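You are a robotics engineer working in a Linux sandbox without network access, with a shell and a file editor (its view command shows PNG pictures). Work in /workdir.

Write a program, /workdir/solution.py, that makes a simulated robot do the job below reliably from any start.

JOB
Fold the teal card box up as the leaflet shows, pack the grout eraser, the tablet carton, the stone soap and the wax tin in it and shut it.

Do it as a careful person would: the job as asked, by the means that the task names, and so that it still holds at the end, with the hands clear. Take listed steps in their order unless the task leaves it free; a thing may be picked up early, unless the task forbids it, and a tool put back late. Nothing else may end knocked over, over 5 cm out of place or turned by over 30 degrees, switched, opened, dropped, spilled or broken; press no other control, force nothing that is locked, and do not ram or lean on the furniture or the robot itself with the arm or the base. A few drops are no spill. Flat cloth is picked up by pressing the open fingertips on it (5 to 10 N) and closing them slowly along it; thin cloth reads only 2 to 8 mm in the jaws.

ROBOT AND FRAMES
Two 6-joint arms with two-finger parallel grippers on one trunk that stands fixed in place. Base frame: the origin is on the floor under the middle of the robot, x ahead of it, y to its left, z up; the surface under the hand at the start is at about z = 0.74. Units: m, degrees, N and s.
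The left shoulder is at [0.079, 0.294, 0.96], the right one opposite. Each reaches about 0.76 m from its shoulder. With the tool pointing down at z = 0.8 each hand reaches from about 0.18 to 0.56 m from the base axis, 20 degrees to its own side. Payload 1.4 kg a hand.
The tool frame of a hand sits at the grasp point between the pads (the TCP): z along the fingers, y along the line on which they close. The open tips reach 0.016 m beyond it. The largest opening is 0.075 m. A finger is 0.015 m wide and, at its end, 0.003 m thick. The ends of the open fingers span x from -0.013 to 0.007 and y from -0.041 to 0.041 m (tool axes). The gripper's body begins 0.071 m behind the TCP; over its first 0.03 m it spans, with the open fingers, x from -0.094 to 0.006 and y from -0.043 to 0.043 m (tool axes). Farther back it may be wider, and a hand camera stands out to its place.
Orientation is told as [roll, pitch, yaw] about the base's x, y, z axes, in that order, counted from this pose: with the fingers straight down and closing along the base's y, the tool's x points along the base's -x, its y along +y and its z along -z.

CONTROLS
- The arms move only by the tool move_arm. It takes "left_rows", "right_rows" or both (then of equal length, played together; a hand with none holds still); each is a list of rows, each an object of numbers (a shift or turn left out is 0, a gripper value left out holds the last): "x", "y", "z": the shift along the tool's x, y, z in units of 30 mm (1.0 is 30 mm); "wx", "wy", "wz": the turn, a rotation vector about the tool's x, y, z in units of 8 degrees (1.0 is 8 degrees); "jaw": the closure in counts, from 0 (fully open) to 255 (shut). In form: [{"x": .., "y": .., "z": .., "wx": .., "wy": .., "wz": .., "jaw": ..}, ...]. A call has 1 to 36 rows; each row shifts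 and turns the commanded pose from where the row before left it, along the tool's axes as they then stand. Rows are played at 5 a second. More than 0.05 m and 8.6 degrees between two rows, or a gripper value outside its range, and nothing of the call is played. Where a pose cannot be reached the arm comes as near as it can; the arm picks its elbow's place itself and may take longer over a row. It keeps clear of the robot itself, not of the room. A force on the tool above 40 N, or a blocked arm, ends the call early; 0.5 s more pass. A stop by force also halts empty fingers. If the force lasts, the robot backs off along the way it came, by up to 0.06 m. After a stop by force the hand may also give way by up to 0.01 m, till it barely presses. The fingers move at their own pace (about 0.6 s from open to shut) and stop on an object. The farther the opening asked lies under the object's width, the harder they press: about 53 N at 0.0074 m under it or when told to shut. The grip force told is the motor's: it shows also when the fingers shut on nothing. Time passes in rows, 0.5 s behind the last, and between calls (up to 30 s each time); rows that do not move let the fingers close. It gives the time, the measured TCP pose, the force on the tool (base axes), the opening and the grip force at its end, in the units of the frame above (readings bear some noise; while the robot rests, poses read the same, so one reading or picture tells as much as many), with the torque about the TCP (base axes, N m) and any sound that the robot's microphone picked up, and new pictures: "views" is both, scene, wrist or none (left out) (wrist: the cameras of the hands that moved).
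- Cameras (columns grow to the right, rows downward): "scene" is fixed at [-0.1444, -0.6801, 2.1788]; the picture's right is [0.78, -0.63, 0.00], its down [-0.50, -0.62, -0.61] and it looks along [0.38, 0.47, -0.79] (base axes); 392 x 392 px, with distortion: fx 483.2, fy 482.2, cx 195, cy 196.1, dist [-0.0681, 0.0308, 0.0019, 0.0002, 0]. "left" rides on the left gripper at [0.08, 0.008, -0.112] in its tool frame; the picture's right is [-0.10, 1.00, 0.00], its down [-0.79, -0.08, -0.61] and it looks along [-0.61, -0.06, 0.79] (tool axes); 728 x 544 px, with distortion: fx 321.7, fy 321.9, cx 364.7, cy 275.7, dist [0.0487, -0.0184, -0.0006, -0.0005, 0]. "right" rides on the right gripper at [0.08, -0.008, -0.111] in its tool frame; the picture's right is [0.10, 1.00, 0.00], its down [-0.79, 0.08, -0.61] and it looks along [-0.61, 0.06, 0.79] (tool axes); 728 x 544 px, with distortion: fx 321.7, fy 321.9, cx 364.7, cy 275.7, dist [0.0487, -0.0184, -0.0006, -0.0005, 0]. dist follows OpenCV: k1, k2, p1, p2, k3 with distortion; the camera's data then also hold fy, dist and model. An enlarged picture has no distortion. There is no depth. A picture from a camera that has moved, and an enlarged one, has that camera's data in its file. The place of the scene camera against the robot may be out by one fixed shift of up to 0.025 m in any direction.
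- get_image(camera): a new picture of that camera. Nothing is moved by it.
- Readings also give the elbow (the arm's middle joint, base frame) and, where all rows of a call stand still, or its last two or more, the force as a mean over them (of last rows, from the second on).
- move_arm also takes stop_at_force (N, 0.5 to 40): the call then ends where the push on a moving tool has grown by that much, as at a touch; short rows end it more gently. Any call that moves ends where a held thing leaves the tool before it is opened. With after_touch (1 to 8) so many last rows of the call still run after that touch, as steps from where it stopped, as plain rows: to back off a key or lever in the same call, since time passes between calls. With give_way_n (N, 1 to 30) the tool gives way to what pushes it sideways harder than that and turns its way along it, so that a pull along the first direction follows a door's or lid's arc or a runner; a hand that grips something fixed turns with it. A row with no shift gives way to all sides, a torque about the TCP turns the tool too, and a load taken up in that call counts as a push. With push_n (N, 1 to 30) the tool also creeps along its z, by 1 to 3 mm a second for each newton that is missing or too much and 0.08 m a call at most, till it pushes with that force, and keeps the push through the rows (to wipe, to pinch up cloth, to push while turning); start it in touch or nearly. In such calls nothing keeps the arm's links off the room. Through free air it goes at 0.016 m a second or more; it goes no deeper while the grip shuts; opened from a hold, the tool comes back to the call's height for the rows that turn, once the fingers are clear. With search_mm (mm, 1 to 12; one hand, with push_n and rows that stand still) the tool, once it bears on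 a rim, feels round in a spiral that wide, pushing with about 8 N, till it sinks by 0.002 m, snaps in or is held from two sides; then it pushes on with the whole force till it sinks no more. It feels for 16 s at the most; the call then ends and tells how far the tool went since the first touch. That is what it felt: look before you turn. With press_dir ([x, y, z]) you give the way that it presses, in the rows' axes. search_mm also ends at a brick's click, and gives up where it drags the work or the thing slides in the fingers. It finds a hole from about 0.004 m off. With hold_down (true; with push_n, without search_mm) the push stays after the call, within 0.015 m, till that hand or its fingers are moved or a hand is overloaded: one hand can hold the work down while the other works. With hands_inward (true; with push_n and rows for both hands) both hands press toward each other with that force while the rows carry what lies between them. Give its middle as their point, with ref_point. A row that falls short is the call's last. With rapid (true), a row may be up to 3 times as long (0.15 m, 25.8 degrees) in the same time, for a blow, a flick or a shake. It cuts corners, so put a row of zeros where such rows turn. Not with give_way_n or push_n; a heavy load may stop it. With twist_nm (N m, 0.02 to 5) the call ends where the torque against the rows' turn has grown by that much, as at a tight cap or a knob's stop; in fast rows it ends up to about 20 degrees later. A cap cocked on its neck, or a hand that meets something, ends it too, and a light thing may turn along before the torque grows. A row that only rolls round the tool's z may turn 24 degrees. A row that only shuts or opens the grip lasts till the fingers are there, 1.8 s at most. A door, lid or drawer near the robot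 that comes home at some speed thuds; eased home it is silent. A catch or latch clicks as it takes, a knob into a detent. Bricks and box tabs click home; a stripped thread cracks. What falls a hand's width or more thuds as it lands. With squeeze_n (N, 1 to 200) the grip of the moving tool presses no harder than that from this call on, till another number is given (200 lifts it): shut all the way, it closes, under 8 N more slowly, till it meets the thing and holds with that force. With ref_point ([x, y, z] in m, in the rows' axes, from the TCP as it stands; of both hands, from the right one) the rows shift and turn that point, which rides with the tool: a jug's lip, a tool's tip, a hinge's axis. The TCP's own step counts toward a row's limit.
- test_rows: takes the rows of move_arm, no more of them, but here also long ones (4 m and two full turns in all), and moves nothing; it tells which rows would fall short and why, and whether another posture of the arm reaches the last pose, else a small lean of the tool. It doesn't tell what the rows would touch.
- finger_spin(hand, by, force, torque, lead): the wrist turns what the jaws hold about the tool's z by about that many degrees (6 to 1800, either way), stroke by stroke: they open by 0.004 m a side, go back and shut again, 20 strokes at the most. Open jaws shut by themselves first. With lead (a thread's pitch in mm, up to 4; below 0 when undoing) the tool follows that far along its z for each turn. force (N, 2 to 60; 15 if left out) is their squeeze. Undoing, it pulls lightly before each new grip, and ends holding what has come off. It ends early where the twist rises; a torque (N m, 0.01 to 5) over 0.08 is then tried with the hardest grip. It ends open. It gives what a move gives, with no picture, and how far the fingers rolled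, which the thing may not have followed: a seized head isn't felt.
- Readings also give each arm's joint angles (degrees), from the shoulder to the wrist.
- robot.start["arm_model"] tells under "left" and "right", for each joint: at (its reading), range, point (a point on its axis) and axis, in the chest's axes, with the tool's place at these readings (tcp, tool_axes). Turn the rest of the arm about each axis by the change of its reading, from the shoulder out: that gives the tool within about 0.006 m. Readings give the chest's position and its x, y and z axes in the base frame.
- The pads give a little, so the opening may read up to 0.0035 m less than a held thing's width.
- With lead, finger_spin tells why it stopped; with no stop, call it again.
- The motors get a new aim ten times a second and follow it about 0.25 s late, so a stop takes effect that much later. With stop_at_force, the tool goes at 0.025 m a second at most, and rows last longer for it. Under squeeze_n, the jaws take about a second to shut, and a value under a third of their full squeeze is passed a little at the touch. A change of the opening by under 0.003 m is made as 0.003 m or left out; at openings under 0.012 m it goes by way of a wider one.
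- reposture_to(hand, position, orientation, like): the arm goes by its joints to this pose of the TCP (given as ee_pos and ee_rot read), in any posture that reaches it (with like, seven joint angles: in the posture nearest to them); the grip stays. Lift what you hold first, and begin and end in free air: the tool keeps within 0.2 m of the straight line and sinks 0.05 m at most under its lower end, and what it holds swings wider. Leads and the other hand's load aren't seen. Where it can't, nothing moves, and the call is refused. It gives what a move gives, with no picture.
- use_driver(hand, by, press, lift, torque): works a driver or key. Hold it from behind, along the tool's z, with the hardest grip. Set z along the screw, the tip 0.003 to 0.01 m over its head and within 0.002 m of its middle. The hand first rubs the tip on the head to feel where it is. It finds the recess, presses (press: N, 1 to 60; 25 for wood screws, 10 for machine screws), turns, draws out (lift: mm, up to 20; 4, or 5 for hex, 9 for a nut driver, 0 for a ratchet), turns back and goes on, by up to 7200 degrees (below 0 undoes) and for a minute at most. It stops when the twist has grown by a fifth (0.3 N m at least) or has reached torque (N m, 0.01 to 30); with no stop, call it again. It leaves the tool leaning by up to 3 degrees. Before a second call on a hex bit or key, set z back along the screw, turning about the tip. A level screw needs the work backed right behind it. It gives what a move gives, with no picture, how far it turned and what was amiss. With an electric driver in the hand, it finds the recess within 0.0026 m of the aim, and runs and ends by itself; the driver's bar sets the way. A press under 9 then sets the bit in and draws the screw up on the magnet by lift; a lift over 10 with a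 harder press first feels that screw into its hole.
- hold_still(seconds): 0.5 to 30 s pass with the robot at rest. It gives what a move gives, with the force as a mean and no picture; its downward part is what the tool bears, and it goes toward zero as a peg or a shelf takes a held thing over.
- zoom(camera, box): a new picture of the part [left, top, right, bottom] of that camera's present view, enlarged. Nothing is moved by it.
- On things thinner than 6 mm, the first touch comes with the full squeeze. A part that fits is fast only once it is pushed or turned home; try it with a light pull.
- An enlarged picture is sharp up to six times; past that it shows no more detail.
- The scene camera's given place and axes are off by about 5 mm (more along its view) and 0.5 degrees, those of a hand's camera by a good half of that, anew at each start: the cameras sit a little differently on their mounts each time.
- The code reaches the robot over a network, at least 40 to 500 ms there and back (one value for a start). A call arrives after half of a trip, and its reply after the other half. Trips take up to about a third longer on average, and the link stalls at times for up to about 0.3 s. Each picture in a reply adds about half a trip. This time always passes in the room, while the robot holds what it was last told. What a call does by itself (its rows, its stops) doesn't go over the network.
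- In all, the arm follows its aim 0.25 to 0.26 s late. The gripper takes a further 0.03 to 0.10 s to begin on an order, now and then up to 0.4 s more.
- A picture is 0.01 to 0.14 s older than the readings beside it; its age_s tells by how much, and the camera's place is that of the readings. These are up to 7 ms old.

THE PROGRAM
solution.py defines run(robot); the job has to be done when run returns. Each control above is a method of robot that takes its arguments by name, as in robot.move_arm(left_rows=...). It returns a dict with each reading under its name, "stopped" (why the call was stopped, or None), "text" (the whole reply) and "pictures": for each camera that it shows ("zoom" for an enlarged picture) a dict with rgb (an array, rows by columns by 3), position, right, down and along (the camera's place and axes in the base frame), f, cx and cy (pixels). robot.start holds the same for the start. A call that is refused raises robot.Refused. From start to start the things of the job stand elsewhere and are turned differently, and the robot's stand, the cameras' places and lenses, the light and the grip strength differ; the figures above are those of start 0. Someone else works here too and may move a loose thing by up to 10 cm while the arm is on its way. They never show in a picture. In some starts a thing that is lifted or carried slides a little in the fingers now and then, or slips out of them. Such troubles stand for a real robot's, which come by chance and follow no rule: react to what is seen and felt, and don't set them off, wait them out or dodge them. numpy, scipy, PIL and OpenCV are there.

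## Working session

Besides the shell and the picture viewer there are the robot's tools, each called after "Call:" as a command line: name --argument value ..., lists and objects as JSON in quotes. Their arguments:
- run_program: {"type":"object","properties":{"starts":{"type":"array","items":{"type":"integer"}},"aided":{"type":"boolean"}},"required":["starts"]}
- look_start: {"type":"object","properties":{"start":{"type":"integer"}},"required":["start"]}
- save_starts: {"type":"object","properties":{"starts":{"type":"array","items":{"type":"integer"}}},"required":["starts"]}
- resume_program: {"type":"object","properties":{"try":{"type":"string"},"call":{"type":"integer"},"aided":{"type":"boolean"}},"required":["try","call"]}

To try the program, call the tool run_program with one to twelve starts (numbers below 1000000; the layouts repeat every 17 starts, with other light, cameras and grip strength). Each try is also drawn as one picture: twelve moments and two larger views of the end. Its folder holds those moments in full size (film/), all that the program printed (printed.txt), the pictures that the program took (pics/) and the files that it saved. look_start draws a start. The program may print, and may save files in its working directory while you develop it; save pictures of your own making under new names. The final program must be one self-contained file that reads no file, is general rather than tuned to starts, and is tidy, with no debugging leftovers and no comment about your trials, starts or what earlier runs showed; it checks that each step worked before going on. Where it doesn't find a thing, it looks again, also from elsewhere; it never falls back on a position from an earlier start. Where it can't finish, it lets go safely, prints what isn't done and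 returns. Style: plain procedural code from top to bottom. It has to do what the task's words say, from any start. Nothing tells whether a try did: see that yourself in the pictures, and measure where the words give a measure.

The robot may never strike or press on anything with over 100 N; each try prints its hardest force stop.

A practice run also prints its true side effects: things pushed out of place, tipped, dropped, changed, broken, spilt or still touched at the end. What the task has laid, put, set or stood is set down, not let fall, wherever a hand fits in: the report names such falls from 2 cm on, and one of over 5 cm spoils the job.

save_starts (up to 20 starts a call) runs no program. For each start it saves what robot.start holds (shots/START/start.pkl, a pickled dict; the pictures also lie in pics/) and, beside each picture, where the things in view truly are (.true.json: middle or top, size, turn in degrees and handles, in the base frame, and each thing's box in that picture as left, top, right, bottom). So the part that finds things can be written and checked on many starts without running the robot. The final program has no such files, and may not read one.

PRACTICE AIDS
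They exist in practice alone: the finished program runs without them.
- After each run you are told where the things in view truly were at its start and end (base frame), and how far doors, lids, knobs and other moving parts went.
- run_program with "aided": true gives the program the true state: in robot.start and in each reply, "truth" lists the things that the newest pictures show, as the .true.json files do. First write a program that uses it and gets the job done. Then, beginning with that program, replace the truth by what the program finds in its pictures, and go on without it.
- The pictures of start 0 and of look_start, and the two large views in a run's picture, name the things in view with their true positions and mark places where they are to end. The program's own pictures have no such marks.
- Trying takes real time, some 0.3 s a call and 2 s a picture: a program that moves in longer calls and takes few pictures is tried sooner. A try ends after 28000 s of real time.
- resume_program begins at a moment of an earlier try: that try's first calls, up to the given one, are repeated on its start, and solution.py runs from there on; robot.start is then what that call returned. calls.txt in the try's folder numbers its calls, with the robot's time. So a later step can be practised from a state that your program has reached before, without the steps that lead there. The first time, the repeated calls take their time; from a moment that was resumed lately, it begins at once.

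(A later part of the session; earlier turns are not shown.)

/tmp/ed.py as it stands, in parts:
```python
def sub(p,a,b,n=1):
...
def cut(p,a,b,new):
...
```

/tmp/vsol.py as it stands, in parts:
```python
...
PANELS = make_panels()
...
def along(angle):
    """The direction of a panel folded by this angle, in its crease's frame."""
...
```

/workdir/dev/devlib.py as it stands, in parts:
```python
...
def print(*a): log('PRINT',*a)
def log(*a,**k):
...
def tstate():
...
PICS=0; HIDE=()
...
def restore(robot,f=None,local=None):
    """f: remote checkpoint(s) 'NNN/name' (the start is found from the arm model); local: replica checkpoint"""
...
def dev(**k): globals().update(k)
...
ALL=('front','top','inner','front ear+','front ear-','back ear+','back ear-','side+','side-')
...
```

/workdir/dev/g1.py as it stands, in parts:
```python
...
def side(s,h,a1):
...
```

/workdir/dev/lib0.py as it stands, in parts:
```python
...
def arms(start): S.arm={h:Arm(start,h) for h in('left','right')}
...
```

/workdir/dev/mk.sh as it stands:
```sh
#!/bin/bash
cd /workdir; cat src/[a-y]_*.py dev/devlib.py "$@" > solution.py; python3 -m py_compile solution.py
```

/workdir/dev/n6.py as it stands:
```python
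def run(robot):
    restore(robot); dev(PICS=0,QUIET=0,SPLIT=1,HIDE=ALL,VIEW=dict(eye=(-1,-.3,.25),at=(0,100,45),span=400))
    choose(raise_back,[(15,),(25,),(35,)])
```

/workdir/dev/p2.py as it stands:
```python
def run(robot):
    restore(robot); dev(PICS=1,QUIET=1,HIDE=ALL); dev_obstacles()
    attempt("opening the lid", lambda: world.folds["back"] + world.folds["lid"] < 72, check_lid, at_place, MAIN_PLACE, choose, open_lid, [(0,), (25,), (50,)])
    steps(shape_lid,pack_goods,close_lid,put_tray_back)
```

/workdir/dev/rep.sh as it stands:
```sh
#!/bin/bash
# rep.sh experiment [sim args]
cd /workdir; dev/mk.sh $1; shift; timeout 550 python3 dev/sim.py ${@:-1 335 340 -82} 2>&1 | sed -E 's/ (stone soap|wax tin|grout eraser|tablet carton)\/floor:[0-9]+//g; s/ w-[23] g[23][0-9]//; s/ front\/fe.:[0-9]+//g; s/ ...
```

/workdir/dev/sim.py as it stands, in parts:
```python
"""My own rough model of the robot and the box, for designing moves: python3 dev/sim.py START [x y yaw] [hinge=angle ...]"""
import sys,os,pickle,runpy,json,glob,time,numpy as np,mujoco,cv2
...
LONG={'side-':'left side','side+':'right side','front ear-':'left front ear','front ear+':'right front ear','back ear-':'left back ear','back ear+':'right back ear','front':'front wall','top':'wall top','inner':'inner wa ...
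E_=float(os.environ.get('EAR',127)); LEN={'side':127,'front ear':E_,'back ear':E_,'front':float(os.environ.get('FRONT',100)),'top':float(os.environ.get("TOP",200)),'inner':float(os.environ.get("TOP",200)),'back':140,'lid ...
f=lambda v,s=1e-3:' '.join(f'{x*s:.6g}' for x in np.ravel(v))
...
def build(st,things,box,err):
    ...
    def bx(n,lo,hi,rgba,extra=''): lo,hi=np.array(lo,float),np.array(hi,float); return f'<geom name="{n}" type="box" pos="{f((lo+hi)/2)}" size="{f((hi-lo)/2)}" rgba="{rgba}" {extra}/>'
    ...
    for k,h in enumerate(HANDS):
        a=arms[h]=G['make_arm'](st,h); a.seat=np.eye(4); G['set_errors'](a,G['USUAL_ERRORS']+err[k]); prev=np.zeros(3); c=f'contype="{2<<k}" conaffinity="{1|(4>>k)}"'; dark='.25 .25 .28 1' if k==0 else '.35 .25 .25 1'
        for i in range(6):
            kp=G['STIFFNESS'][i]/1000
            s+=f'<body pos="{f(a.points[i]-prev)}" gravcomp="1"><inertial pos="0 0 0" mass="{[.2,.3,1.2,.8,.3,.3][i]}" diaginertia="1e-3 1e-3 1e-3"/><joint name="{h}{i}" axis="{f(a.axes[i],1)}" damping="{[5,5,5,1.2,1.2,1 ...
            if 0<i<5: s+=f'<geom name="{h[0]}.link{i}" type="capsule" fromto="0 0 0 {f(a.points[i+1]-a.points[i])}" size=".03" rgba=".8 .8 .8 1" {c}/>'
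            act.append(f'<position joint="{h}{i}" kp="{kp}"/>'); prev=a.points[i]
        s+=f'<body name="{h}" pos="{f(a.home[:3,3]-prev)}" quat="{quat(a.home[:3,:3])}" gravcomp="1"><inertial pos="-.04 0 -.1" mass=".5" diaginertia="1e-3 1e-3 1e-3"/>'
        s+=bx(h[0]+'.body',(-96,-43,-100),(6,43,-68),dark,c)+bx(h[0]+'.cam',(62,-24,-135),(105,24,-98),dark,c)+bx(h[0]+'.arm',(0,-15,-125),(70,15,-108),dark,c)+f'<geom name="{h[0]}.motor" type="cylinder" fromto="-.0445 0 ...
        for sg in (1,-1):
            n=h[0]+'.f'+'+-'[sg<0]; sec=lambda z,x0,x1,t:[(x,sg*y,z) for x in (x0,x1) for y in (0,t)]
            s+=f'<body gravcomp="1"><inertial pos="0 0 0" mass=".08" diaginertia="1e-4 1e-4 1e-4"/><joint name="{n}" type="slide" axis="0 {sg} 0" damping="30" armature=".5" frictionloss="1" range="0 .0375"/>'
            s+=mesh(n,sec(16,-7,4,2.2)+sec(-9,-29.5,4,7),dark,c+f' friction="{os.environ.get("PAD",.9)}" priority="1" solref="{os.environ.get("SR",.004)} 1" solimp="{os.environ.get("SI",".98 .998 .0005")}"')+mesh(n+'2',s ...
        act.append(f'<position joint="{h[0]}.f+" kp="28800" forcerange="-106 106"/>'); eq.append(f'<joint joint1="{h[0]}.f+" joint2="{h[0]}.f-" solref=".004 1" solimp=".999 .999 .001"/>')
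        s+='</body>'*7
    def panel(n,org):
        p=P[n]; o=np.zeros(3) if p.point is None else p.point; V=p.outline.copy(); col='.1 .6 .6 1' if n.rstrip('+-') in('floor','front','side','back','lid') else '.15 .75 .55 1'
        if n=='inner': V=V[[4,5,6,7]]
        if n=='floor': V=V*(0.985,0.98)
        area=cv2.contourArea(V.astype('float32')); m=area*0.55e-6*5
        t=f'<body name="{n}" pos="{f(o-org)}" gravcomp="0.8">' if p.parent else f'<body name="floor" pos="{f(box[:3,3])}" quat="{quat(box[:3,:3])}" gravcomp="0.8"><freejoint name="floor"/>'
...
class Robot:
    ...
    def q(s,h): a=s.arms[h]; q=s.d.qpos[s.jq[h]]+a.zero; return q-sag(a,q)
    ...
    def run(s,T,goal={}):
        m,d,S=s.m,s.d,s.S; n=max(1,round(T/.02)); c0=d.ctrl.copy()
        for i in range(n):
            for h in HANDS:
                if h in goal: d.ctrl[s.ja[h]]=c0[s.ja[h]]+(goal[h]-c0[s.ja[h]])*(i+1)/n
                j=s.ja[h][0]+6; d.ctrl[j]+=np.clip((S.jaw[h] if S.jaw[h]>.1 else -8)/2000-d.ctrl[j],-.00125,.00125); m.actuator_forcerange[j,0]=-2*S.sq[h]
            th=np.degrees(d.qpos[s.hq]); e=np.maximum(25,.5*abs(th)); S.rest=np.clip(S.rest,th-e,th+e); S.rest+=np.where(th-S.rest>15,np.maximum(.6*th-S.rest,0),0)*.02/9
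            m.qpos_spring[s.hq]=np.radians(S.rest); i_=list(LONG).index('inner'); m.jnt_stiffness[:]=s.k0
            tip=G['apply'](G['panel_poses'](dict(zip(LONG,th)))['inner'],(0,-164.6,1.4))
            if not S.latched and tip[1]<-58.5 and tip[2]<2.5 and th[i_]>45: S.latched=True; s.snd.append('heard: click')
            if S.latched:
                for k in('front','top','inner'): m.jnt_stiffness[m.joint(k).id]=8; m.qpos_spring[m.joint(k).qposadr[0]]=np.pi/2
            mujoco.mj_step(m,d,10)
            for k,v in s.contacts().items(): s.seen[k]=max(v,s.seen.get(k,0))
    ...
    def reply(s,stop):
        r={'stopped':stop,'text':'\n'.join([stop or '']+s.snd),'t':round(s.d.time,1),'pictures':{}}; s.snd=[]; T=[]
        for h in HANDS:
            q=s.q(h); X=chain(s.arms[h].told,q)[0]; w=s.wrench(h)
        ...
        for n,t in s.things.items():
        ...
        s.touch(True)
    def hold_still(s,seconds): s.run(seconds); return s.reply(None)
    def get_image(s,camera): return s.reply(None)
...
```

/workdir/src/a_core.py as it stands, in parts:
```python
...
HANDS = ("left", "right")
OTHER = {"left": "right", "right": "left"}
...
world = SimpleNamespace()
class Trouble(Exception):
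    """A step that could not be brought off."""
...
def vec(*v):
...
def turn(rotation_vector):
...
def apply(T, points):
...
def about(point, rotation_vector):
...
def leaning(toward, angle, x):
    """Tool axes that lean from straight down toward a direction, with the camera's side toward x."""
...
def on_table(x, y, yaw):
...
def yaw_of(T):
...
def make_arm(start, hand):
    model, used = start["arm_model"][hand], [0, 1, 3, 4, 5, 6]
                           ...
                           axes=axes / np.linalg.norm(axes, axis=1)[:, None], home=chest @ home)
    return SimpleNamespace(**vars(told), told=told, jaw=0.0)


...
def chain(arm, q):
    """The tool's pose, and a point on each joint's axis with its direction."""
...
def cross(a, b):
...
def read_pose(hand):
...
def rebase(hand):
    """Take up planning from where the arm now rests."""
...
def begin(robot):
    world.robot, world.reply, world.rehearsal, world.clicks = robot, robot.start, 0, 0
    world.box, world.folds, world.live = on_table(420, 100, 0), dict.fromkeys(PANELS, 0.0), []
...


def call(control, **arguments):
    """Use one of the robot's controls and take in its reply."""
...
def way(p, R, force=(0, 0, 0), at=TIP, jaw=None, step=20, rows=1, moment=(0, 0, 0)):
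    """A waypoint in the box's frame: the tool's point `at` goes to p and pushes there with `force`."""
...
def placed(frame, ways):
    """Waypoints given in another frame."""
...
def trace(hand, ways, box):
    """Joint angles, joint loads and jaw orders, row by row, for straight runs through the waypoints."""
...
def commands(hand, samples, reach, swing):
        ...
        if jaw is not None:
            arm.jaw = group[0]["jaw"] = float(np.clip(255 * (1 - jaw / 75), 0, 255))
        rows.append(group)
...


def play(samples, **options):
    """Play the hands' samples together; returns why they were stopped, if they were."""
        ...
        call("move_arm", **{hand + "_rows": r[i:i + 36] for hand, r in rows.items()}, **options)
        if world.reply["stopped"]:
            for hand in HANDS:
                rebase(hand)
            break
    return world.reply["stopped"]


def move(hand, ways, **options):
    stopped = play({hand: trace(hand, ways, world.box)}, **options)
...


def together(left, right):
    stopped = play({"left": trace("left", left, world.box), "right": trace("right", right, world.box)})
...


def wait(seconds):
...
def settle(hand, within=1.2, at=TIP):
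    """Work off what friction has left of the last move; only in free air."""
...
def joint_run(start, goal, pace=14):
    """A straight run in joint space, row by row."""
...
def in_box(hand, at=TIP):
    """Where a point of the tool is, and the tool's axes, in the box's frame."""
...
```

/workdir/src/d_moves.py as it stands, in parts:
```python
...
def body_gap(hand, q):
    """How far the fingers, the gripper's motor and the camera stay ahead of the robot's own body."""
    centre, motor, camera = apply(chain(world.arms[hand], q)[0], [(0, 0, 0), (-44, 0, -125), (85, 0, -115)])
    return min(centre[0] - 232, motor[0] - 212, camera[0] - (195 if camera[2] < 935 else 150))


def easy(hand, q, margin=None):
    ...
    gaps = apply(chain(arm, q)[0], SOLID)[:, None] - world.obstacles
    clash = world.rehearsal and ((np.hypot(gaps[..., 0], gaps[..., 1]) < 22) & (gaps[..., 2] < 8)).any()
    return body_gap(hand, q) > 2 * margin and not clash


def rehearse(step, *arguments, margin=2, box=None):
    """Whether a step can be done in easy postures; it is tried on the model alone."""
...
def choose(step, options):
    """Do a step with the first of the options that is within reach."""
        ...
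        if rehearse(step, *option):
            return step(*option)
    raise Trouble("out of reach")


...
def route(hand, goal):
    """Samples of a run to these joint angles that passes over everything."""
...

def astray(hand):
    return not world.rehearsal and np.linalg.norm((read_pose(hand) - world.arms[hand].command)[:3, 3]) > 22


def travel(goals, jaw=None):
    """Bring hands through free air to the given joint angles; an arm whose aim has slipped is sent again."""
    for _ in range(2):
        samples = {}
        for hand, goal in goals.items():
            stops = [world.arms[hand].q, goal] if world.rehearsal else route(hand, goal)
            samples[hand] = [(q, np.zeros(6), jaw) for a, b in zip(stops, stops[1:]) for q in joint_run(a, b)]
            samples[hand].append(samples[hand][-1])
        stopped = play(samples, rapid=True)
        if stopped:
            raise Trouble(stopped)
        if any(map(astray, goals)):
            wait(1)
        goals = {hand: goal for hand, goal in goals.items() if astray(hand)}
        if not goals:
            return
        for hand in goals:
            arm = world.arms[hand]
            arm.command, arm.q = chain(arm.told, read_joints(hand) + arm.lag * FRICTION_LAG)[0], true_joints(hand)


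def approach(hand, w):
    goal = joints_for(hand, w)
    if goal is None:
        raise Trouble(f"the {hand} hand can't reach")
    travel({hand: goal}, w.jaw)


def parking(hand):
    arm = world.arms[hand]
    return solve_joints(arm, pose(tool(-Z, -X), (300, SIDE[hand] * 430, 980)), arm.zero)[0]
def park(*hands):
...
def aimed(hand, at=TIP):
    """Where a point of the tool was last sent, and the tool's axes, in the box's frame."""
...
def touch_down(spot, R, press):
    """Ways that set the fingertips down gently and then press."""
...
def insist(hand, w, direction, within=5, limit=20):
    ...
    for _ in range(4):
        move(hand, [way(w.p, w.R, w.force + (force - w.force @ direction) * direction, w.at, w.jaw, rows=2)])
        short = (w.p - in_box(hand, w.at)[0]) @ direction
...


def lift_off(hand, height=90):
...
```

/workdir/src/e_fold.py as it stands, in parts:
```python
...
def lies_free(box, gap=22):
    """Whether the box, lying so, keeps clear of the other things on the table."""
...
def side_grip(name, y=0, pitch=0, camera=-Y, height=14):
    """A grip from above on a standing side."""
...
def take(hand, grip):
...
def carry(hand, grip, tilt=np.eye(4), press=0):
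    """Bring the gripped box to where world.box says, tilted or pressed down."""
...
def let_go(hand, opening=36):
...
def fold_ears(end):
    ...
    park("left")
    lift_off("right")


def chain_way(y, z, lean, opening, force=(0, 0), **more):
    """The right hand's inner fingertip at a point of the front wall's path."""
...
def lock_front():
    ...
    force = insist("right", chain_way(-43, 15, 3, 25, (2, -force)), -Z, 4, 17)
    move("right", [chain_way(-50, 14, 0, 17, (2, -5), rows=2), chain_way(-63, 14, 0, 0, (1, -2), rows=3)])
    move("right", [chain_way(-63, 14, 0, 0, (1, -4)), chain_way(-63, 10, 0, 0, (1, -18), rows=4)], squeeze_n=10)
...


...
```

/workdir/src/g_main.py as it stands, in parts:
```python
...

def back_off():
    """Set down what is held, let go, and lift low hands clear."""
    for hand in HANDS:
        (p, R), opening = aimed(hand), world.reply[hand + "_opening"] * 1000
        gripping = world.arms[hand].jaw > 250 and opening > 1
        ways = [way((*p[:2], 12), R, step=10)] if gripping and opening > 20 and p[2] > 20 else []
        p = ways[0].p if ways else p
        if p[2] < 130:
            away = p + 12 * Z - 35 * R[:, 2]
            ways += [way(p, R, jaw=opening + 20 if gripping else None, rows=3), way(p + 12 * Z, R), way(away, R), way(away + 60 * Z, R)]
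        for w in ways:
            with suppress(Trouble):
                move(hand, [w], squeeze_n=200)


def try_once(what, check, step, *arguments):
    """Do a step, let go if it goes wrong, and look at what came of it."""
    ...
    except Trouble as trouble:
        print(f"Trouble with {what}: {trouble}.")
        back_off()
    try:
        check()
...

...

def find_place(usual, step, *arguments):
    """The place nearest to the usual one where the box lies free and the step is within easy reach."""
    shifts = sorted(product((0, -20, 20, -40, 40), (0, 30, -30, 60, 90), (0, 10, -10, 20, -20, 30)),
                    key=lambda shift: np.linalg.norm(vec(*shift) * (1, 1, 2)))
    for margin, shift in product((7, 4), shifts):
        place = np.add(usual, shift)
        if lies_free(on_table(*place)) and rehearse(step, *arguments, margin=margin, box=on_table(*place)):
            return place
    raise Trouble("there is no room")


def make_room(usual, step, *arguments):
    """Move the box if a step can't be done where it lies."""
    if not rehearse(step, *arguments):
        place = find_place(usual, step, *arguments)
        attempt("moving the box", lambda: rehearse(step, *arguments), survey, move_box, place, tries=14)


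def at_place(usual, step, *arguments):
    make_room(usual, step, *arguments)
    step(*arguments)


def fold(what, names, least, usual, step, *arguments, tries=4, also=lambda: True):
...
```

```bash
cd /workdir; cat /tmp/ed.py; python3 - <<'EOF'
exec(open('/tmp/ed.py').read())
sub(D,'''    """How far the fingers, the gripper's motor and the camera stay ahead of the robot's own body."""
    centre, motor, camera = apply(chain(world.arms[hand], q)[0], [(0, 0, 0), (-44, 0, -125), (85, 0, -115)])
    return min(centre[0] - 232, motor[0] - 212, camera[0] - (195 if camera[2] < 935 else 150))''',
'''    """How far the fingers, the gripper's motor, its corners and the camera stay ahead of the robot's own body."""
    parts = apply(chain(world.arms[hand], q)[0], [(0, 0, 0), (-44, 0, -125), (-94, 43, -85), (-94, -43, -85), (85, 0, -115)])
    return (parts[:, 0] - (232, 212, 180, 180, 195) + (0, 0, 25, 25, 45) * (parts[:, 2] > 935)).min()''')
EOF
dev/mk.sh dev/p2.py; nproc; for k in fe be sf lock sides wings; do (XS="310 431 20" timeout 300 python3 dev/feas.py $k > /tmp/f_$k.txt 2>&1 &) ; done; sleep 45; cat /tmp/f_{fe,be,sf,lock,sides,wings}.txt
```

```text
def sub(p,a,b,n=1):
    p='/workdir/'+p; s=open(p).read(); assert a in s,(p,a); open(p,'w').write(s.replace(a,b) if n==0 else s.replace(a,b,n))
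def cut(p,a,b,new):
    p='/workdir/'+p; s=open(p).read(); i=s.index(a); j=s.index(b,i) if b else len(s); open(p,'w').write(s[:i]+new+s[j:])
A,B,C,D,V,E,F,G='src/a_core.py src/b_box.py src/c_vision.py src/d_moves.py src/d_view.py src/e_fold.py src/f_pack.py src/g_main.py'.split()
2
sf x [310, 330, 350, 370, 390, 410, 430] yaw (-50, -40, -30, -20, -10, 0)
 380 ....... ....... ....... ....... ....... .......
 340 ....... ....... .....o# ...o##. ..##... .......
 300 ....... ....... .....o# ...o### ..####. ..##...
 260 ....... ....... .....o# ...o### ..##### ..####.
 220 ....... ....... .....o# ...o### ..##### ..#####
 180 ....... ....... .....o# ...o### ..##### ..#####
 140 ....... ....... .....o# ...o### ..##### ..#####
 100 ....... ....... .....o# ...o### ..##### ....ooo
40 s
lock x [310, 330, 350, 370, 390, 410, 430] yaw (-50, -40, -30, -20, -10, 0)
 380 ....... ....... ....... ....... ....... .......
 340 ....... ....... ....... ....... ....... .......
 300 ....... ....... ....... ....... ....... .......
 260 ....... ....... ....... ....... ....... .......
 220 ....... ....... ....... ....... ....... .......
 180 ....... ....... ....o.. ...#... .##.... ##.....
 140 ....... ....... ....o#o ...###. .####.. ####...
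 100 ....... ....... ....o#o ...#### .###### ######.
42 s
```

```bash
cd /workdir; cat /tmp/f_{fe,be,sides,wings}.txt; python3 - <<'EOF'
exec(open('/tmp/ed.py').read())
sub(A,"return SimpleNamespace(**vars(told), told=told, jaw=0.0)","return SimpleNamespace(**vars(told), told=told, adrift=False)")
sub(A,'arm.jaw = group[0]["jaw"] =','group[0]["jaw"] =')
sub(A,'''        if world.reply["stopped"]:
            for hand in HANDS:
                rebase(hand)
            break
''','''        if world.reply["stopped"]:
            reset = "now the measured one" in world.reply["text"]
            for hand in HANDS if reset else rows:
                rebase(hand)
                world.arms[hand].adrift = not reset
            break
''')
cut(A,'def move(hand, ways','def together','''def move(hand, ways, may_slip=False, **options):
    """Lead a hand through waypoints; where a panel may slip between the fingers, both hands push on after that stop."""
    other = world.arms[OTHER[hand]]
    pinning = [(other.q, other.push, None)] * 2
    stopped = play({hand: trace(hand, ways, world.box)}, **options)
    if may_slip and stopped and "left the tool" in stopped:
        stopped = play({hand: trace(hand, ways[-1:], world.box), OTHER[hand]: pinning}, **options)
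    if stopped:
        raise Trouble(stopped)


''')
sub(A,"world.robot, world.reply, world.rehearsal, world.clicks = robot, robot.start, 0, 0","world.robot, world.reply, world.rehearsal, world.clicks, world.cramped = robot, robot.start, 0, 0, False")
sub(D,"< 22) & (gaps[..., 2] < 8)).any()","< 17 + 2 * margin) & (gaps[..., 2] < 8)).any()")
cut(D,'def astray','def approach','''def astray(hand):
    arm = world.arms[hand]
    return not world.rehearsal and (arm.adrift or np.linalg.norm((read_pose(hand) - arm.command)[:3, 3]) > 22)


def take_stock(hand):
    """Make an arm's aim known again by sending it to the pose that it reads; only in free air."""
    position, orientation, like = ([*map(float, world.reply[hand + name])] for name in ("_ee_pos", "_ee_rot", "_joint angles"))
    call("reposture_to", hand=hand, position=position, orientation=orientation, like=like)
    rebase(hand)
    world.arms[hand].adrift = bool(world.reply["stopped"])


def travel(goals, jaw=None):
    """Bring hands through free air to the given joint angles; an arm whose aim has slipped is sent again, slowly."""
    for again in (False, True):
        samples = {}
        for hand, goal in goals.items():
            stops = [world.arms[hand].q, goal] if world.rehearsal else route(hand, goal)
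            samples[hand] = [(q, np.zeros(6), jaw) for a, b in zip(stops, stops[1:]) for q in joint_run(a, b)]
            samples[hand].append(samples[hand][-1])
        stopped = play(samples, rapid=not again)
        if stopped and (again or stopped != "out of reach"):
            raise Trouble(stopped)
        if any(map(astray, goals)):
            wait(1)
        goals = {hand: goal for hand, goal in goals.items() if stopped or astray(hand)}
        if again or not goals:
            return
        for hand in goals:
            take_stock(hand)


''')
sub(D,"w.at, w.jaw, rows=2)])","w.at, w.jaw, rows=2)], may_slip=True)")
sub(D,'''            return step(*option)
    raise Trouble("out of reach")''','''            return step(*option)
    raise Trouble("no posture reaches")''')
cut(E,'    move("right", [chain_way(-50, 14','    wait(2)\n    lift_off("right")\n    park("right")\n    lift_off("left")','''    move("right", [chain_way(-50, 14, 0, 17, (2, -5), rows=2), chain_way(-63, 14, 0, 0, (1, -2), rows=3)], may_slip=True)
    move("right", [chain_way(-63, 14, 0, 0, (1, -4)), chain_way(-63, 10, 0, 0, (1, -18), rows=4)], may_slip=True, squeeze_n=10)
    p, R = in_box("right")
    over = vec(p[0], p[1] + 1, 64)
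    move("right", [way(p, R, -8 * Z, rows=2), way(p, R, -4 * Z, jaw=44, rows=3), way(over, R)], squeeze_n=200)
    move("right", [way(over, R, jaw=0, rows=2), way(over - 6 * Z, R)])
    settle("right")
    move("right", touch_down(over - 16 * Z, R, 17)[1:])
''')
cut(G,'def back_off','def try_once','''def back_off():
    """Set down what is held, let go, and lift low hands clear; a hand that pins the box goes last."""
    for hand in sorted(HANDS, key=lambda hand: -world.reply[hand + "_opening"]):
        (p, R), opening = aimed(hand), world.reply[hand + "_opening"] * 1000
        carrying = opening > 20 and world.reply[hand + "_gripper_force"] > 10
        ways = [way((*p[:2], 12), R, step=10)] if carrying and p[2] > 20 else []
        p = ways[0].p if ways else p
        if p[2] < 130:
            away, jaw = p + 12 * Z - 35 * R[:, 2], opening + (14 if carrying else 28) if opening > 1 else None
            ways += [way(p, R, jaw=jaw, rows=3), way(p + 12 * Z, R), way(away, R), way(away + 60 * Z, R)]
        for w in ways:
            with suppress(Trouble):
                move(hand, [w], squeeze_n=200)


''')
sub(G,'''        print(f"Trouble with {what}: {trouble}.")
''','''        print(f"Trouble with {what}: {trouble}.")
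        world.cramped = str(trouble) == "out of reach"
''')
cut(G,'def find_place','def at_place','''def find_place(usual, step, *arguments):
    """The new place nearest to the usual one where the box lies free and the step is within easy reach."""
    now, weights = vec(*world.box[:2, 3], yaw_of(world.box)), (1, 1, 2)
    shifts = sorted(product((0, -20, 20, -40, 40), (0, 30, -30, 60, 90), (0, 10, -10, 20, -20, 30)),
                    key=lambda shift: np.linalg.norm(vec(*shift) * weights))
    places = [place for place in np.add(usual, shifts) if np.linalg.norm((place - now) * weights) > 14]
    for margin, place in product((7, 4), places):
        if lies_free(on_table(*place)) and rehearse(step, *arguments, margin=margin, box=on_table(*place)):
            return place
    raise Trouble("there is no room")


def make_room(usual, step, *arguments):
    """Move the box if a step can't be done where it lies."""
    for _ in range(16):
        if not world.cramped and rehearse(step, *arguments):
            return
        place, world.cramped = find_place(usual, step, *arguments), False
        try_once("moving the box", survey, move_box, place)
    raise Trouble("the box can't be moved")


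''')
sub('dev/sim.py',"e=np.maximum(25,.5*abs(th));","e=np.maximum(7,abs(th)*(.66-.0011*abs(th)));")
sub('dev/sim.py',"'back':140,'lid':100","'back':float(os.environ.get('BACK',120)),'lid':float(os.environ.get('LID',90))")
sub('dev/sim.py',"""dark,c+' friction=".6" priority="1"')""","""dark,c+f' friction="{os.environ.get("BODY",.6)}" priority="1"')""")
sub('dev/sim.py',"bx(h[0]+'.body',(-96,-43,-100),(6,43,-68),dark,c)","bx(h[0]+'.body',(-96,-43,-100),(6,43,-68),dark,c+f' friction=\"{os.environ.get(\"BODY\",.6)}\" priority=\"1\"')")
sub('dev/sim.py',"r={'stopped':stop,'text':'\\n'.join([stop or '']+s.snd)","r={'stopped':stop,'text':'\\n'.join([stop+'; now the measured one' if stop else '']+s.snd)")
sub('dev/sim.py',"    def hold_still","    def reposture_to(s,hand,**k):\n        h=hand; q=s.S.q[h]=s.q(h); s.S.cmd[h]=chain(s.arms[h].told,q)[0]; s.d.ctrl[s.ja[h]]=s.d.qpos[s.jq[h]]; s.run(.5); return s.reply(None)\n    def hold_still")
EOF
python3 --version; BOX="354 132 0 side+=90 side-=90 fe+=90 fe-=90 front=90 top=90 inner=90 be+=88 be-=88"; for P in 0.9 1.1; do PAD=$P dev/rep.sh dev/n6.py 1 $BOX | grep -E "raise_back l|sim|Error|line" | sed -E 's/ r\[[^]]*\]//; s/\| box [^ ]*//' | cut -c1-120 | tail -12; done
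```

```text
Python 3.13.15
8 raise_back l [0 253 21] e[3 10 -3] F[2 4 -3]  z7 t6 back:-3 lid:-3 | r.f+/side+:47 r.f-/side+:42 l.f+/flap:5
10 raise_back l [0 235 80] e[1 -1 3] F[2 1 -2]  lid:4 flap:7 | l.f+/flap:3 r.f+/side+:47 r.f-/side+:41 l.f-/flap:1
11 raise_back l [0 192 127] e[1 -3 4] F[3 0 -2]  lid:4 flap:7 | r.f+/side+:44 r.f-/side+:41
12 raise_back l [0 142 133] e[0 -6 4] F[3 -1 -3]  lid:4 flap:7 | r.f+/side+:43 r.f-/side+:41
13 raise_back l [0 106 117] e[-2 -7 4] F[3 -1 -3]  lid:4 flap:7 | r.f+/side+:41 r.f-/side+:39
14 raise_back l [0 80 98] e[-3 -8 4] F[1 0 3]  lid:4 flap:7 | r.f+/side+:41 r.f-/side+:39
15 raise_back l [0 65 96] e[-5 -10 4] F[3 -2 -4]  lid:4 flap:7 | r.f+/side+:41 r.f-/side+:39
16 raise_back l [0 98 112] e[1 -1 2] F[-1 0 -3]  lid:4 flap:7 | r.f+/side+:42 r.f-/side+:39
17 raise_back l [0 149 133] e[0 0 1] F[-3 0 3]  lid:4 flap:7 | r.f+/side+:42 r.f-/side+:39
18 raise_back l [0 228 119] e[-1 1 0] F[-3 0 3]  lid:4 flap:7 | r.f+/side+:43 r.f-/side+:39
19 raise_back l [0 274 131] e[0 1 0] F[-2 -1 3]  lid:4 flap:7 | r.f+/side+:44 r.f-/side+:39
 sim 34 s real 11 s
8 raise_back l [0 253 21] e[3 10 -3] F[2 4 -3]  z7 t6 back:-2 lid:-3 flap:-2 | r.f+/side+:47 r.f-/side+:42 l.f+/flap:7
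10 raise_back l [0 235 80] e[2 5 2] F[2 3 -2]  back:4 lid:22 flap:17 | l.f+/flap:4 r.f+/side+:47 r.f-/side+:29 l.f-/flap
11 raise_back l [0 192 127] e[2 1 4] F[2 3 -1]  back:6 lid:40 flap:35 | l.f+/flap:1 l.f-/flap:3 r.f+/side+:47 r.f-/side+
12 raise_back l [0 142 133] e[1 -5 10] F[3 1 0]  back:3 lid:60 flap:65 | l.f-/flap:3 r.f+/side+:47 r.f-/side+:29
13 raise_back l [0 106 117] e[1 -8 13] F[3 0 1]  lid:75 flap:93 | l.f-/flap:4 r.f+/side+:47 r.f-/side+:30
14 raise_back l [0 80 98] e[0 -13 19] F[0 1 9]  lid:90 flap:105 | l.f-/flap:5 r.f+/side+:47 r.f-/side+:30
15 raise_back l [0 65 96] e[0 -16 20] F[4 -2 1]  lid:98 flap:98 | l.f-/flap:5 r.f+/side+:45 r.f-/side+:39 hh54
16 raise_back l [0 98 112] e[1 -6 13] F[-2 0 1]  lid:78 flap:100 | l.f-/flap:5 r.f+/side+:45 r.f-/side+:39 hh58
17 raise_back l [0 149 133] e[2 0 4] F[-4 1 4]  lid:57 flap:66 | l.f-/flap:4 r.f+/side+:45 r.f-/side+:39
18 raise_back l [0 228 119] e[-1 1 0] F[-3 0 3]  lid:43 flap:52 | l.f-/flap:1 r.f+/side+:46 r.f-/side+:39
19 raise_back l [0 274 131] e[0 1 0] F[-2 -1 3]  lid:43 flap:52 | r.f+/side+:46 r.f-/side+:39
 sim 34 s real 9 s
```

```bash
cd /workdir; cat /tmp/f_{fe,be,sides,wings}.txt; cat > dev/n6.py <<'EOF'
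import os
E=lambda k,d:float(os.environ.get(k,d))
def back_way(radius, slope, force=0, tilt=np.eye(4)):
    out = vec(0, *along(slope)[::2])
    foot = apply(tilt, PANELS["back"].point)
    return way(foot + radius * out, turn(22 * Z) @ leaning(Y, 48, -X), force * cross(X, out), jaw=0)
def raise_back(pitch):
    grip = side_grip("side+", -30, pitch) if E('FRONTG',0)==0 else way((10,-63,20),leaning(-Y,0,-X))
    tip=lambda a: about(vec(0, -66.5, 0), a * X)
    T=E('TILT',26); tilt=tip(T)
    park("left")
    take("right", grip)
    carry("right", grip, tilt, 3)
    approach("left", back_way(255, 5, 0, tilt))
    move("left", [back_way(*s, tilt) for s in ((215, 2, 0), (160, 12, 0), (158, 35, .5), (156, 52, 1), (140, 62, 1), (100, 63, 1.5), (60, 58, 2))])
    for a,r,s,f in ((T*2/3,60,58,3),(T/3,60,60,4),(0,61,62,4)):
        together([back_way(r,s,f,tip(a))],placed(tip(a),[way(grip.p,grip.R,-(12-a/3)*Z)]))
    move("left", [back_way(*stop) for stop in ((62, 76, 4.5), (63, 92, 5))])
    move("left", [back_way(*stop) for stop in ((70, 66), (110, 60), (155, 56), (200, 40), (245, 36))])
    world.folds.update(back=35, lid=12)
    park("left")
    carry("right", grip)
    let_go("right")
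def run(robot):
    restore(robot); dev(PICS=0,QUIET=0,SPLIT=1,HIDE=ALL,VIEW=dict(eye=(-1,-.3,.25),at=(0,100,75),span=440) if E('V',0) else None)
    log([(p,[rehearse(raise_back,p,margin=m) for m in (2,7)]) for p in (-5,5,15,25)])
    choose(raise_back,[(15,),(5,),(25,)]); wait(2); log(tstate())
EOF
cat > /tmp/b.sh <<'EOF'
BOX="${POS:-354 132 0} side+=90 side-=90 fe+=90 fe-=90 front=90 top=90 inner=90 be+=88 be-=88"; dev/rep.sh dev/n6.py 1 $BOX | grep -vE "^[0-9]+ (take|let_go)" | sed -E 's/ r\[[^]]*\]//; s/ r.f.\/(side.|front|inner):[0-9]+//g; s/ F\[[^]]*\]//' | cut -c1-${CW:-140}
EOF
V=1 sh /tmp/b.sh; FRONTG=1 sh /tmp/b.sh
```

```text
fe x [310, 330, 350, 370, 390, 410, 430] yaw (-40, -30, -20, -10, 0, 10, 20)
 380 ....... ....... ....o## ...o### ...#### ..o#... .......
 340 ....... .....oo ....o## ...o### ...#### ..o###. .o.....
 300 ....... .....o# ....o## ...o### ...#### ..o#### .oo....
 260 ......o .....o# ....o## ...o### ...#### ..o#### .......
 220 ......o .....o# ....o## ...o### ...###o ...oooo .......
 180 ......o .....o# ....o#o ...o##. ...ooo. ....... .......
 140 ......o .....o. ....oo. ...o#o. ....... ....... .......
 100 ....... ....... ....o.. ...o... ....... ....... .......
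129 s
be x [310, 330, 350, 370, 390, 410, 430] yaw (-40, -30, -20, -10, 0, 10, 20)
 380 ....... ....... ....... ....... ..o.... ....... .......
 340 ....... ....... ....... .oooo## ..o##.. ....... .......
 300 ....... ....... ..ooooo .o##### ..o#### ...#... .......
 260 ....... ...ooo. ..##### .o##### ..o#### ...###. .......
 220 ....... ...###o ..##### .o##### ..o#### ...#### ...oo..
 180 ...oooo ...#### ..##### .o##### ..o#### ...#### .....o.
 140 ...o### ...#### ..##### .o##### ..o#### ...o### .......
 100 ...o##. ...#### ..##### .o##### ..o#### ....... .......
155 s
sides x [310, 330, 350, 370, 390, 410, 430] yaw (-100, -90, -80)
 380 ....... ..##### ...####
 340 ..##oo. o###### ..#####
 300 ..##### ####### ..#####
 260 ..##### o###### ..##oo.
 220 ...#### ..##### .......
 180 ...o### ....... .......
 140 ....... ....... .......
 100 ....... ....... .......
107 s
wings x [310, 330, 350, 370, 390, 410, 430] yaw (-120, -110, -100, -90, -80, -70)
 380 ....... ....... ....... ....... #..oo.. ##..o..
 340 ....... ....... ....... .#..... ##ooo.. .......
 300 ....... ....... .#..... ###oo#. .#..... .......
 260 ....... ....... ##ooo.. o#..... ....... .......
 220 ....... ##..... #..oo.. ....... ....... .......
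 180 o...... #.oo#.. ....... ....... ....... .......
 140 ooo.... ....... ....... ....... ....... .......
 100 ....... ....... ....... ....... ....... .......
98 s
[(-5, [False, False]), (5, [False, False]), (15, [False, False]), (25, [True, True])]
5 carry r [86 -40 30] e[-2 -1 -3] w3 g53 | box -1,-8,-0 z28 t26 back:-6 lid:-5 | r.cam/tablet carton:3
7 raise_back l [0 267 67] e[0 -1 0] | box -4,-6,-1 z28 t26 back:-4 lid:-3 | r.cam/tablet carton:2
8 raise_back l [0 209 93] e[1 0 0] | box -5,-7,-1 z28 t25  | r.cam/tablet carton:1 l.f-/flap:6
9 raise_back l [0 182 150] e[0 -1 1] | box -5,-7,-0 z28 t25 back:7 lid:13 flap:3 | l.f-/flap:1
10 raise_back l [0 148 182] e[0 -3 2] | box -5,-7,-0 z28 t25 back:18 lid:17 | l.f-/flap:1 l.f+/lid:1
11 raise_back l [0 118 183] e[0 -2 3] | box -5,-7,-0 z28 t25 back:23 lid:25 | l.f+/lid:3 r.cam/tablet carton:1
12 raise_back l [0 98 149] e[0 -2 4] | box -5,-8,-0 z28 t25 back:27 lid:26 | l.f+/lid:6 r.cam/tablet carton:2
13 raise_back l [0 84 110] e[2 -1 6] | box -4,-9,-0 z28 t25 back:33 lid:22 | l.f+/lid:13 r.cam/tablet carton:2
14 both [ 0. 92. 92.] e[ 1. -2.  5.] [ 86. -36.  26.] e[-4. -3. -3.] | box -5,-8,1 z20 t16 back:40 lid:23 | l.f+/lid:3
15 both [ 0. 95. 73.] e[ 2. -4.  6.] [ 86. -33.  21.] e[-4. -3. -3.] | box -5,-6,1 z11 t7 back:51 lid:24 | l.f+/lid:5
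16 both [ 0. 95. 55.] e[-0. -5.  6.] [ 86. -30.  15.] e[-4. -4. -2.] | box -5,-6,1 z1 t1 back:58 lid:29 | l.f+/lid:9
17 raise_back l [0 81 62] e[0 -4 4] | box -5,-6,1 z1 t1 back:69 lid:31 | l.f+/lid:4
18 raise_back l [0 64 64] e[0 -3 1] | box -5,-6,1 back:82 lid:34 | l.f+/lid:4
19 raise_back l [0 95 65] e[2 5 -4] | box -5,-6,1 z4 t3 back:52 lid:21 | l.f+/lid:4 back/be+:1
20 raise_back l [0 122 97] e[1 1 0] | box -5,-6,1 z1 t1 back:45 lid:22 | l.f+/lid:3 back/be+:1 l.body/flap:2
21 raise_back l [0 153 130] e[0 1 -1] | box -5,-6,1 back:42 lid:19 | l.f+/lid:3
22 raise_back l [0 220 130] e[0 1 0] | box -5,-6,1 back:34 lid:12 | l.f+/lid:2 l.f-/flap:1
23 raise_back l [0 265 145] e[0 1 0] | box -5,-6,1 back:34 lid:12 |
25 carry r [86 -30 15] e[-3 -4 -3] w3 g53 | box -3,-4,0 back:34 lid:12 |
box -3,-3,-0 back:34 lid:12
 sim 41 s real 7 s
[(-5, [True, True]), (5, [True, True]), (15, [True, True]), (25, [True, True])]
5 carry r [10 -72 20] e[-2 0 -3] w9 g53 | box -0,-8,0 z28 t25 back:-5 lid:-4 |
7 raise_back l [0 267 67] e[0 -1 0] | box -0,-7,0 z28 t26 back:-3 lid:-3 |
8 raise_back l [0 209 93] e[1 0 0] | box 0,-7,0 z29 t26  | l.f-/flap:1
9 raise_back l [0 182 150] e[0 -1 2] | box 0,-8,1 z29 t27 back:6 lid:12 flap:3 | l.f-/flap:1
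10 raise_back l [0 148 182] e[0 -3 3] | box 0,-8,1 z30 t27 back:15 lid:16 | l.f-/flap:1 l.f+/lid:1
11 raise_back l [0 118 183] e[1 -2 3] | box 0,-8,1 z30 t27 back:22 lid:22 | l.f+/lid:2
12 raise_back l [0 98 149] e[0 -2 3] | box 1,-9,1 z30 t27 back:25 lid:23 | l.f+/lid:8
13 raise_back l [0 84 110] e[2 -1 4] | box 1,-10,1 z30 t27 back:28 lid:16 | l.f+/lid:11
14 both [ 0. 92. 92.] e[ 3. -1.  4.] [ 10. -69.  20.] e[ 0. -3. -3.] | box 2,-7,0 z20 t18 back:38 lid:18 | l.f+/lid:4
15 both [ 0. 95. 73.] e[ 2. -3.  5.] [ 10. -66.  20.] e[ 0. -4. -3.] | box 2,-5,1 z11 t9 back:50 lid:20 | l.f+/lid:4
16 both [ 0. 95. 55.] e[ 2. -2.  4.] [ 10. -63.  20.] e[ 0. -4. -3.] | box 1,-4,1 z1 t1 back:58 lid:23 | l.f+/lid:4
17 raise_back l [0 81 62] e[2 -3 2] | box 1,-4,1 back:71 lid:27 | l.f+/lid:7
18 raise_back l [0 64 64] e[2 -2 0] | box 1,-5,1 back:83 lid:31 | l.f+/lid:4
19 raise_back l [0 95 65] e[1 5 -4] | box 2,-5,1 back:53 lid:20 | l.f+/lid:4
20 raise_back l [0 122 97] e[1 2 0] | box 2,-4,0 back:46 lid:22 | l.f+/lid:5 l.body/flap:3
21 raise_back l [0 153 130] e[0 1 -1] | box 3,-3,-0 back:43 lid:19 | l.body/flap:3 l.f+/lid:3
22 raise_back l [0 220 130] e[0 1 0] | box 4,-2,-1 back:34 lid:10 | l.f+/lid:2
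23 raise_back l [0 265 145] e[0 1 0] | box 4,-2,-1 back:34 lid:10 |
25 carry r [10 -63 20] e[1 -1 -4] w9 g53 | box 3,-1,-0 back:34 lid:10 |
box 2,-0,-0 back:34 lid:10
 sim 41 s real 7 s
```

```bash
cd /workdir && ls src dev && wc -l src/*.py && cat dev/n6.py && cat /tmp/b.sh
```

```text
dev:
cal1.py
cal2.py
cal3.py
cal4.py
devlib.py
dry.py
e1.py
e10.py
e11.py
e12.py
e13.py
e2.py
e3.py
e4.py
e5.py
e6.py
e7.py
e8.py
e9.py
f1.py
f2.py
f3.py
f4.py
f5.py
f6.py
f7.py
f8.py
feas.py
fit0.py
fits.pkl
g1.py
g2.py
g3.py
geo.py
gs.py
h1.py
i1.py
i2.py
i3.py
i4.py
idk.py
j1.py
k1.py
k2.py
k3.py
k4.py
k5.py
kin.py
last.sh
lay.py
lay2.py
laydata.py
layouts.png
lib0.py
logs.sh
m.py
m0.py
m1.py
m2.py
many.sh
mk.sh
mlib.py
mont.py
n1.py
n2.py
n3.py
n4.py
n5.py
n6.py
n7.py
n8.py
o.png
o2.png
ortho.npy
ortho.py
p1.py
p2.py
p3.py
probe1.py
q1.py
reach.py
rect.py
rep.sh
rs.py
scenes.png
shots.py
sim.py
v1.py
v1.sh
v1r.py
v2.py
v3.py
why.py

src:
a_core.py
b_box.py
c_vision.py
d_moves.py
d_view.py
e_fold.py
f_pack.py
g_main.py
  339 src/a_core.py
  111 src/b_box.py
  327 src/c_vision.py
  175 src/d_moves.py
  161 src/d_view.py
  360 src/e_fold.py
  116 src/f_pack.py
  202 src/g_main.py
 1791 total
import os
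E=lambda k,d:float(os.environ.get(k,d))
def back_way(radius, slope, force=0, tilt=np.eye(4)):
    out = vec(0, *along(slope)[::2])
    foot = apply(tilt, PANELS["back"].point)
    return way(foot + radius * out, turn(22 * Z) @ leaning(Y, 48, -X), force * cross(X, out), jaw=0)
def raise_back(pitch):
    grip = side_grip("side+", -30, pitch) if E('FRONTG',0)==0 else way((10,-63,20),leaning(-Y,0,-X))
    tip=lambda a: about(vec(0, -66.5, 0), a * X)
    T=E('TILT',26); tilt=tip(T)
    park("left")
    take("right", grip)
    carry("right", grip, tilt, 3)
    approach("left", back_way(255, 5, 0, tilt))
    move("left", [back_way(*s, tilt) for s in ((215, 2, 0), (160, 12, 0), (158, 35, .5), (156, 52, 1), (140, 62, 1), (100, 63, 1.5), (60, 58, 2))])
    for a,r,s,f in ((T*2/3,60,58,3),(T/3,60,60,4),(0,61,62,4)):
        together([back_way(r,s,f,tip(a))],placed(tip(a),[way(grip.p,grip.R,-(12-a/3)*Z)]))
    move("left", [back_way(*stop) for stop in ((62, 76, 4.5), (63, 92, 5))])
    move("left", [back_way(*stop) for stop in ((70, 66), (110, 60), (155, 56), (200, 40), (245, 36))])
    world.folds.update(back=35, lid=12)
    park("left")
    carry("right", grip)
    let_go("right")
def run(robot):
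    restore(robot); dev(PICS=0,QUIET=0,SPLIT=1,HIDE=ALL,VIEW=dict(eye=(-1,-.3,.25),at=(0,100,75),span=440) if E('V',0) else None)
    log([(p,[rehearse(raise_back,p,margin=m) for m in (2,7)]) for p in (-5,5,15,25)])
    choose(raise_back,[(15,),(5,),(25,)]); wait(2); log(tstate())
BOX="${POS:-354 132 0} side+=90 side-=90 fe+=90 fe-=90 front=90 top=90 inner=90 be+=88 be-=88"; dev/rep.sh dev/n6.py 1 $BOX | grep -vE "^[0-9]+ (take|let_go)" | sed -E 's/ r\[[^]]*\]//; s/ r.f.\/(side.|front|inner):[0-9]+//g; s/ F\[[^]]*\]//' | cut -c1-${CW:-140}
```

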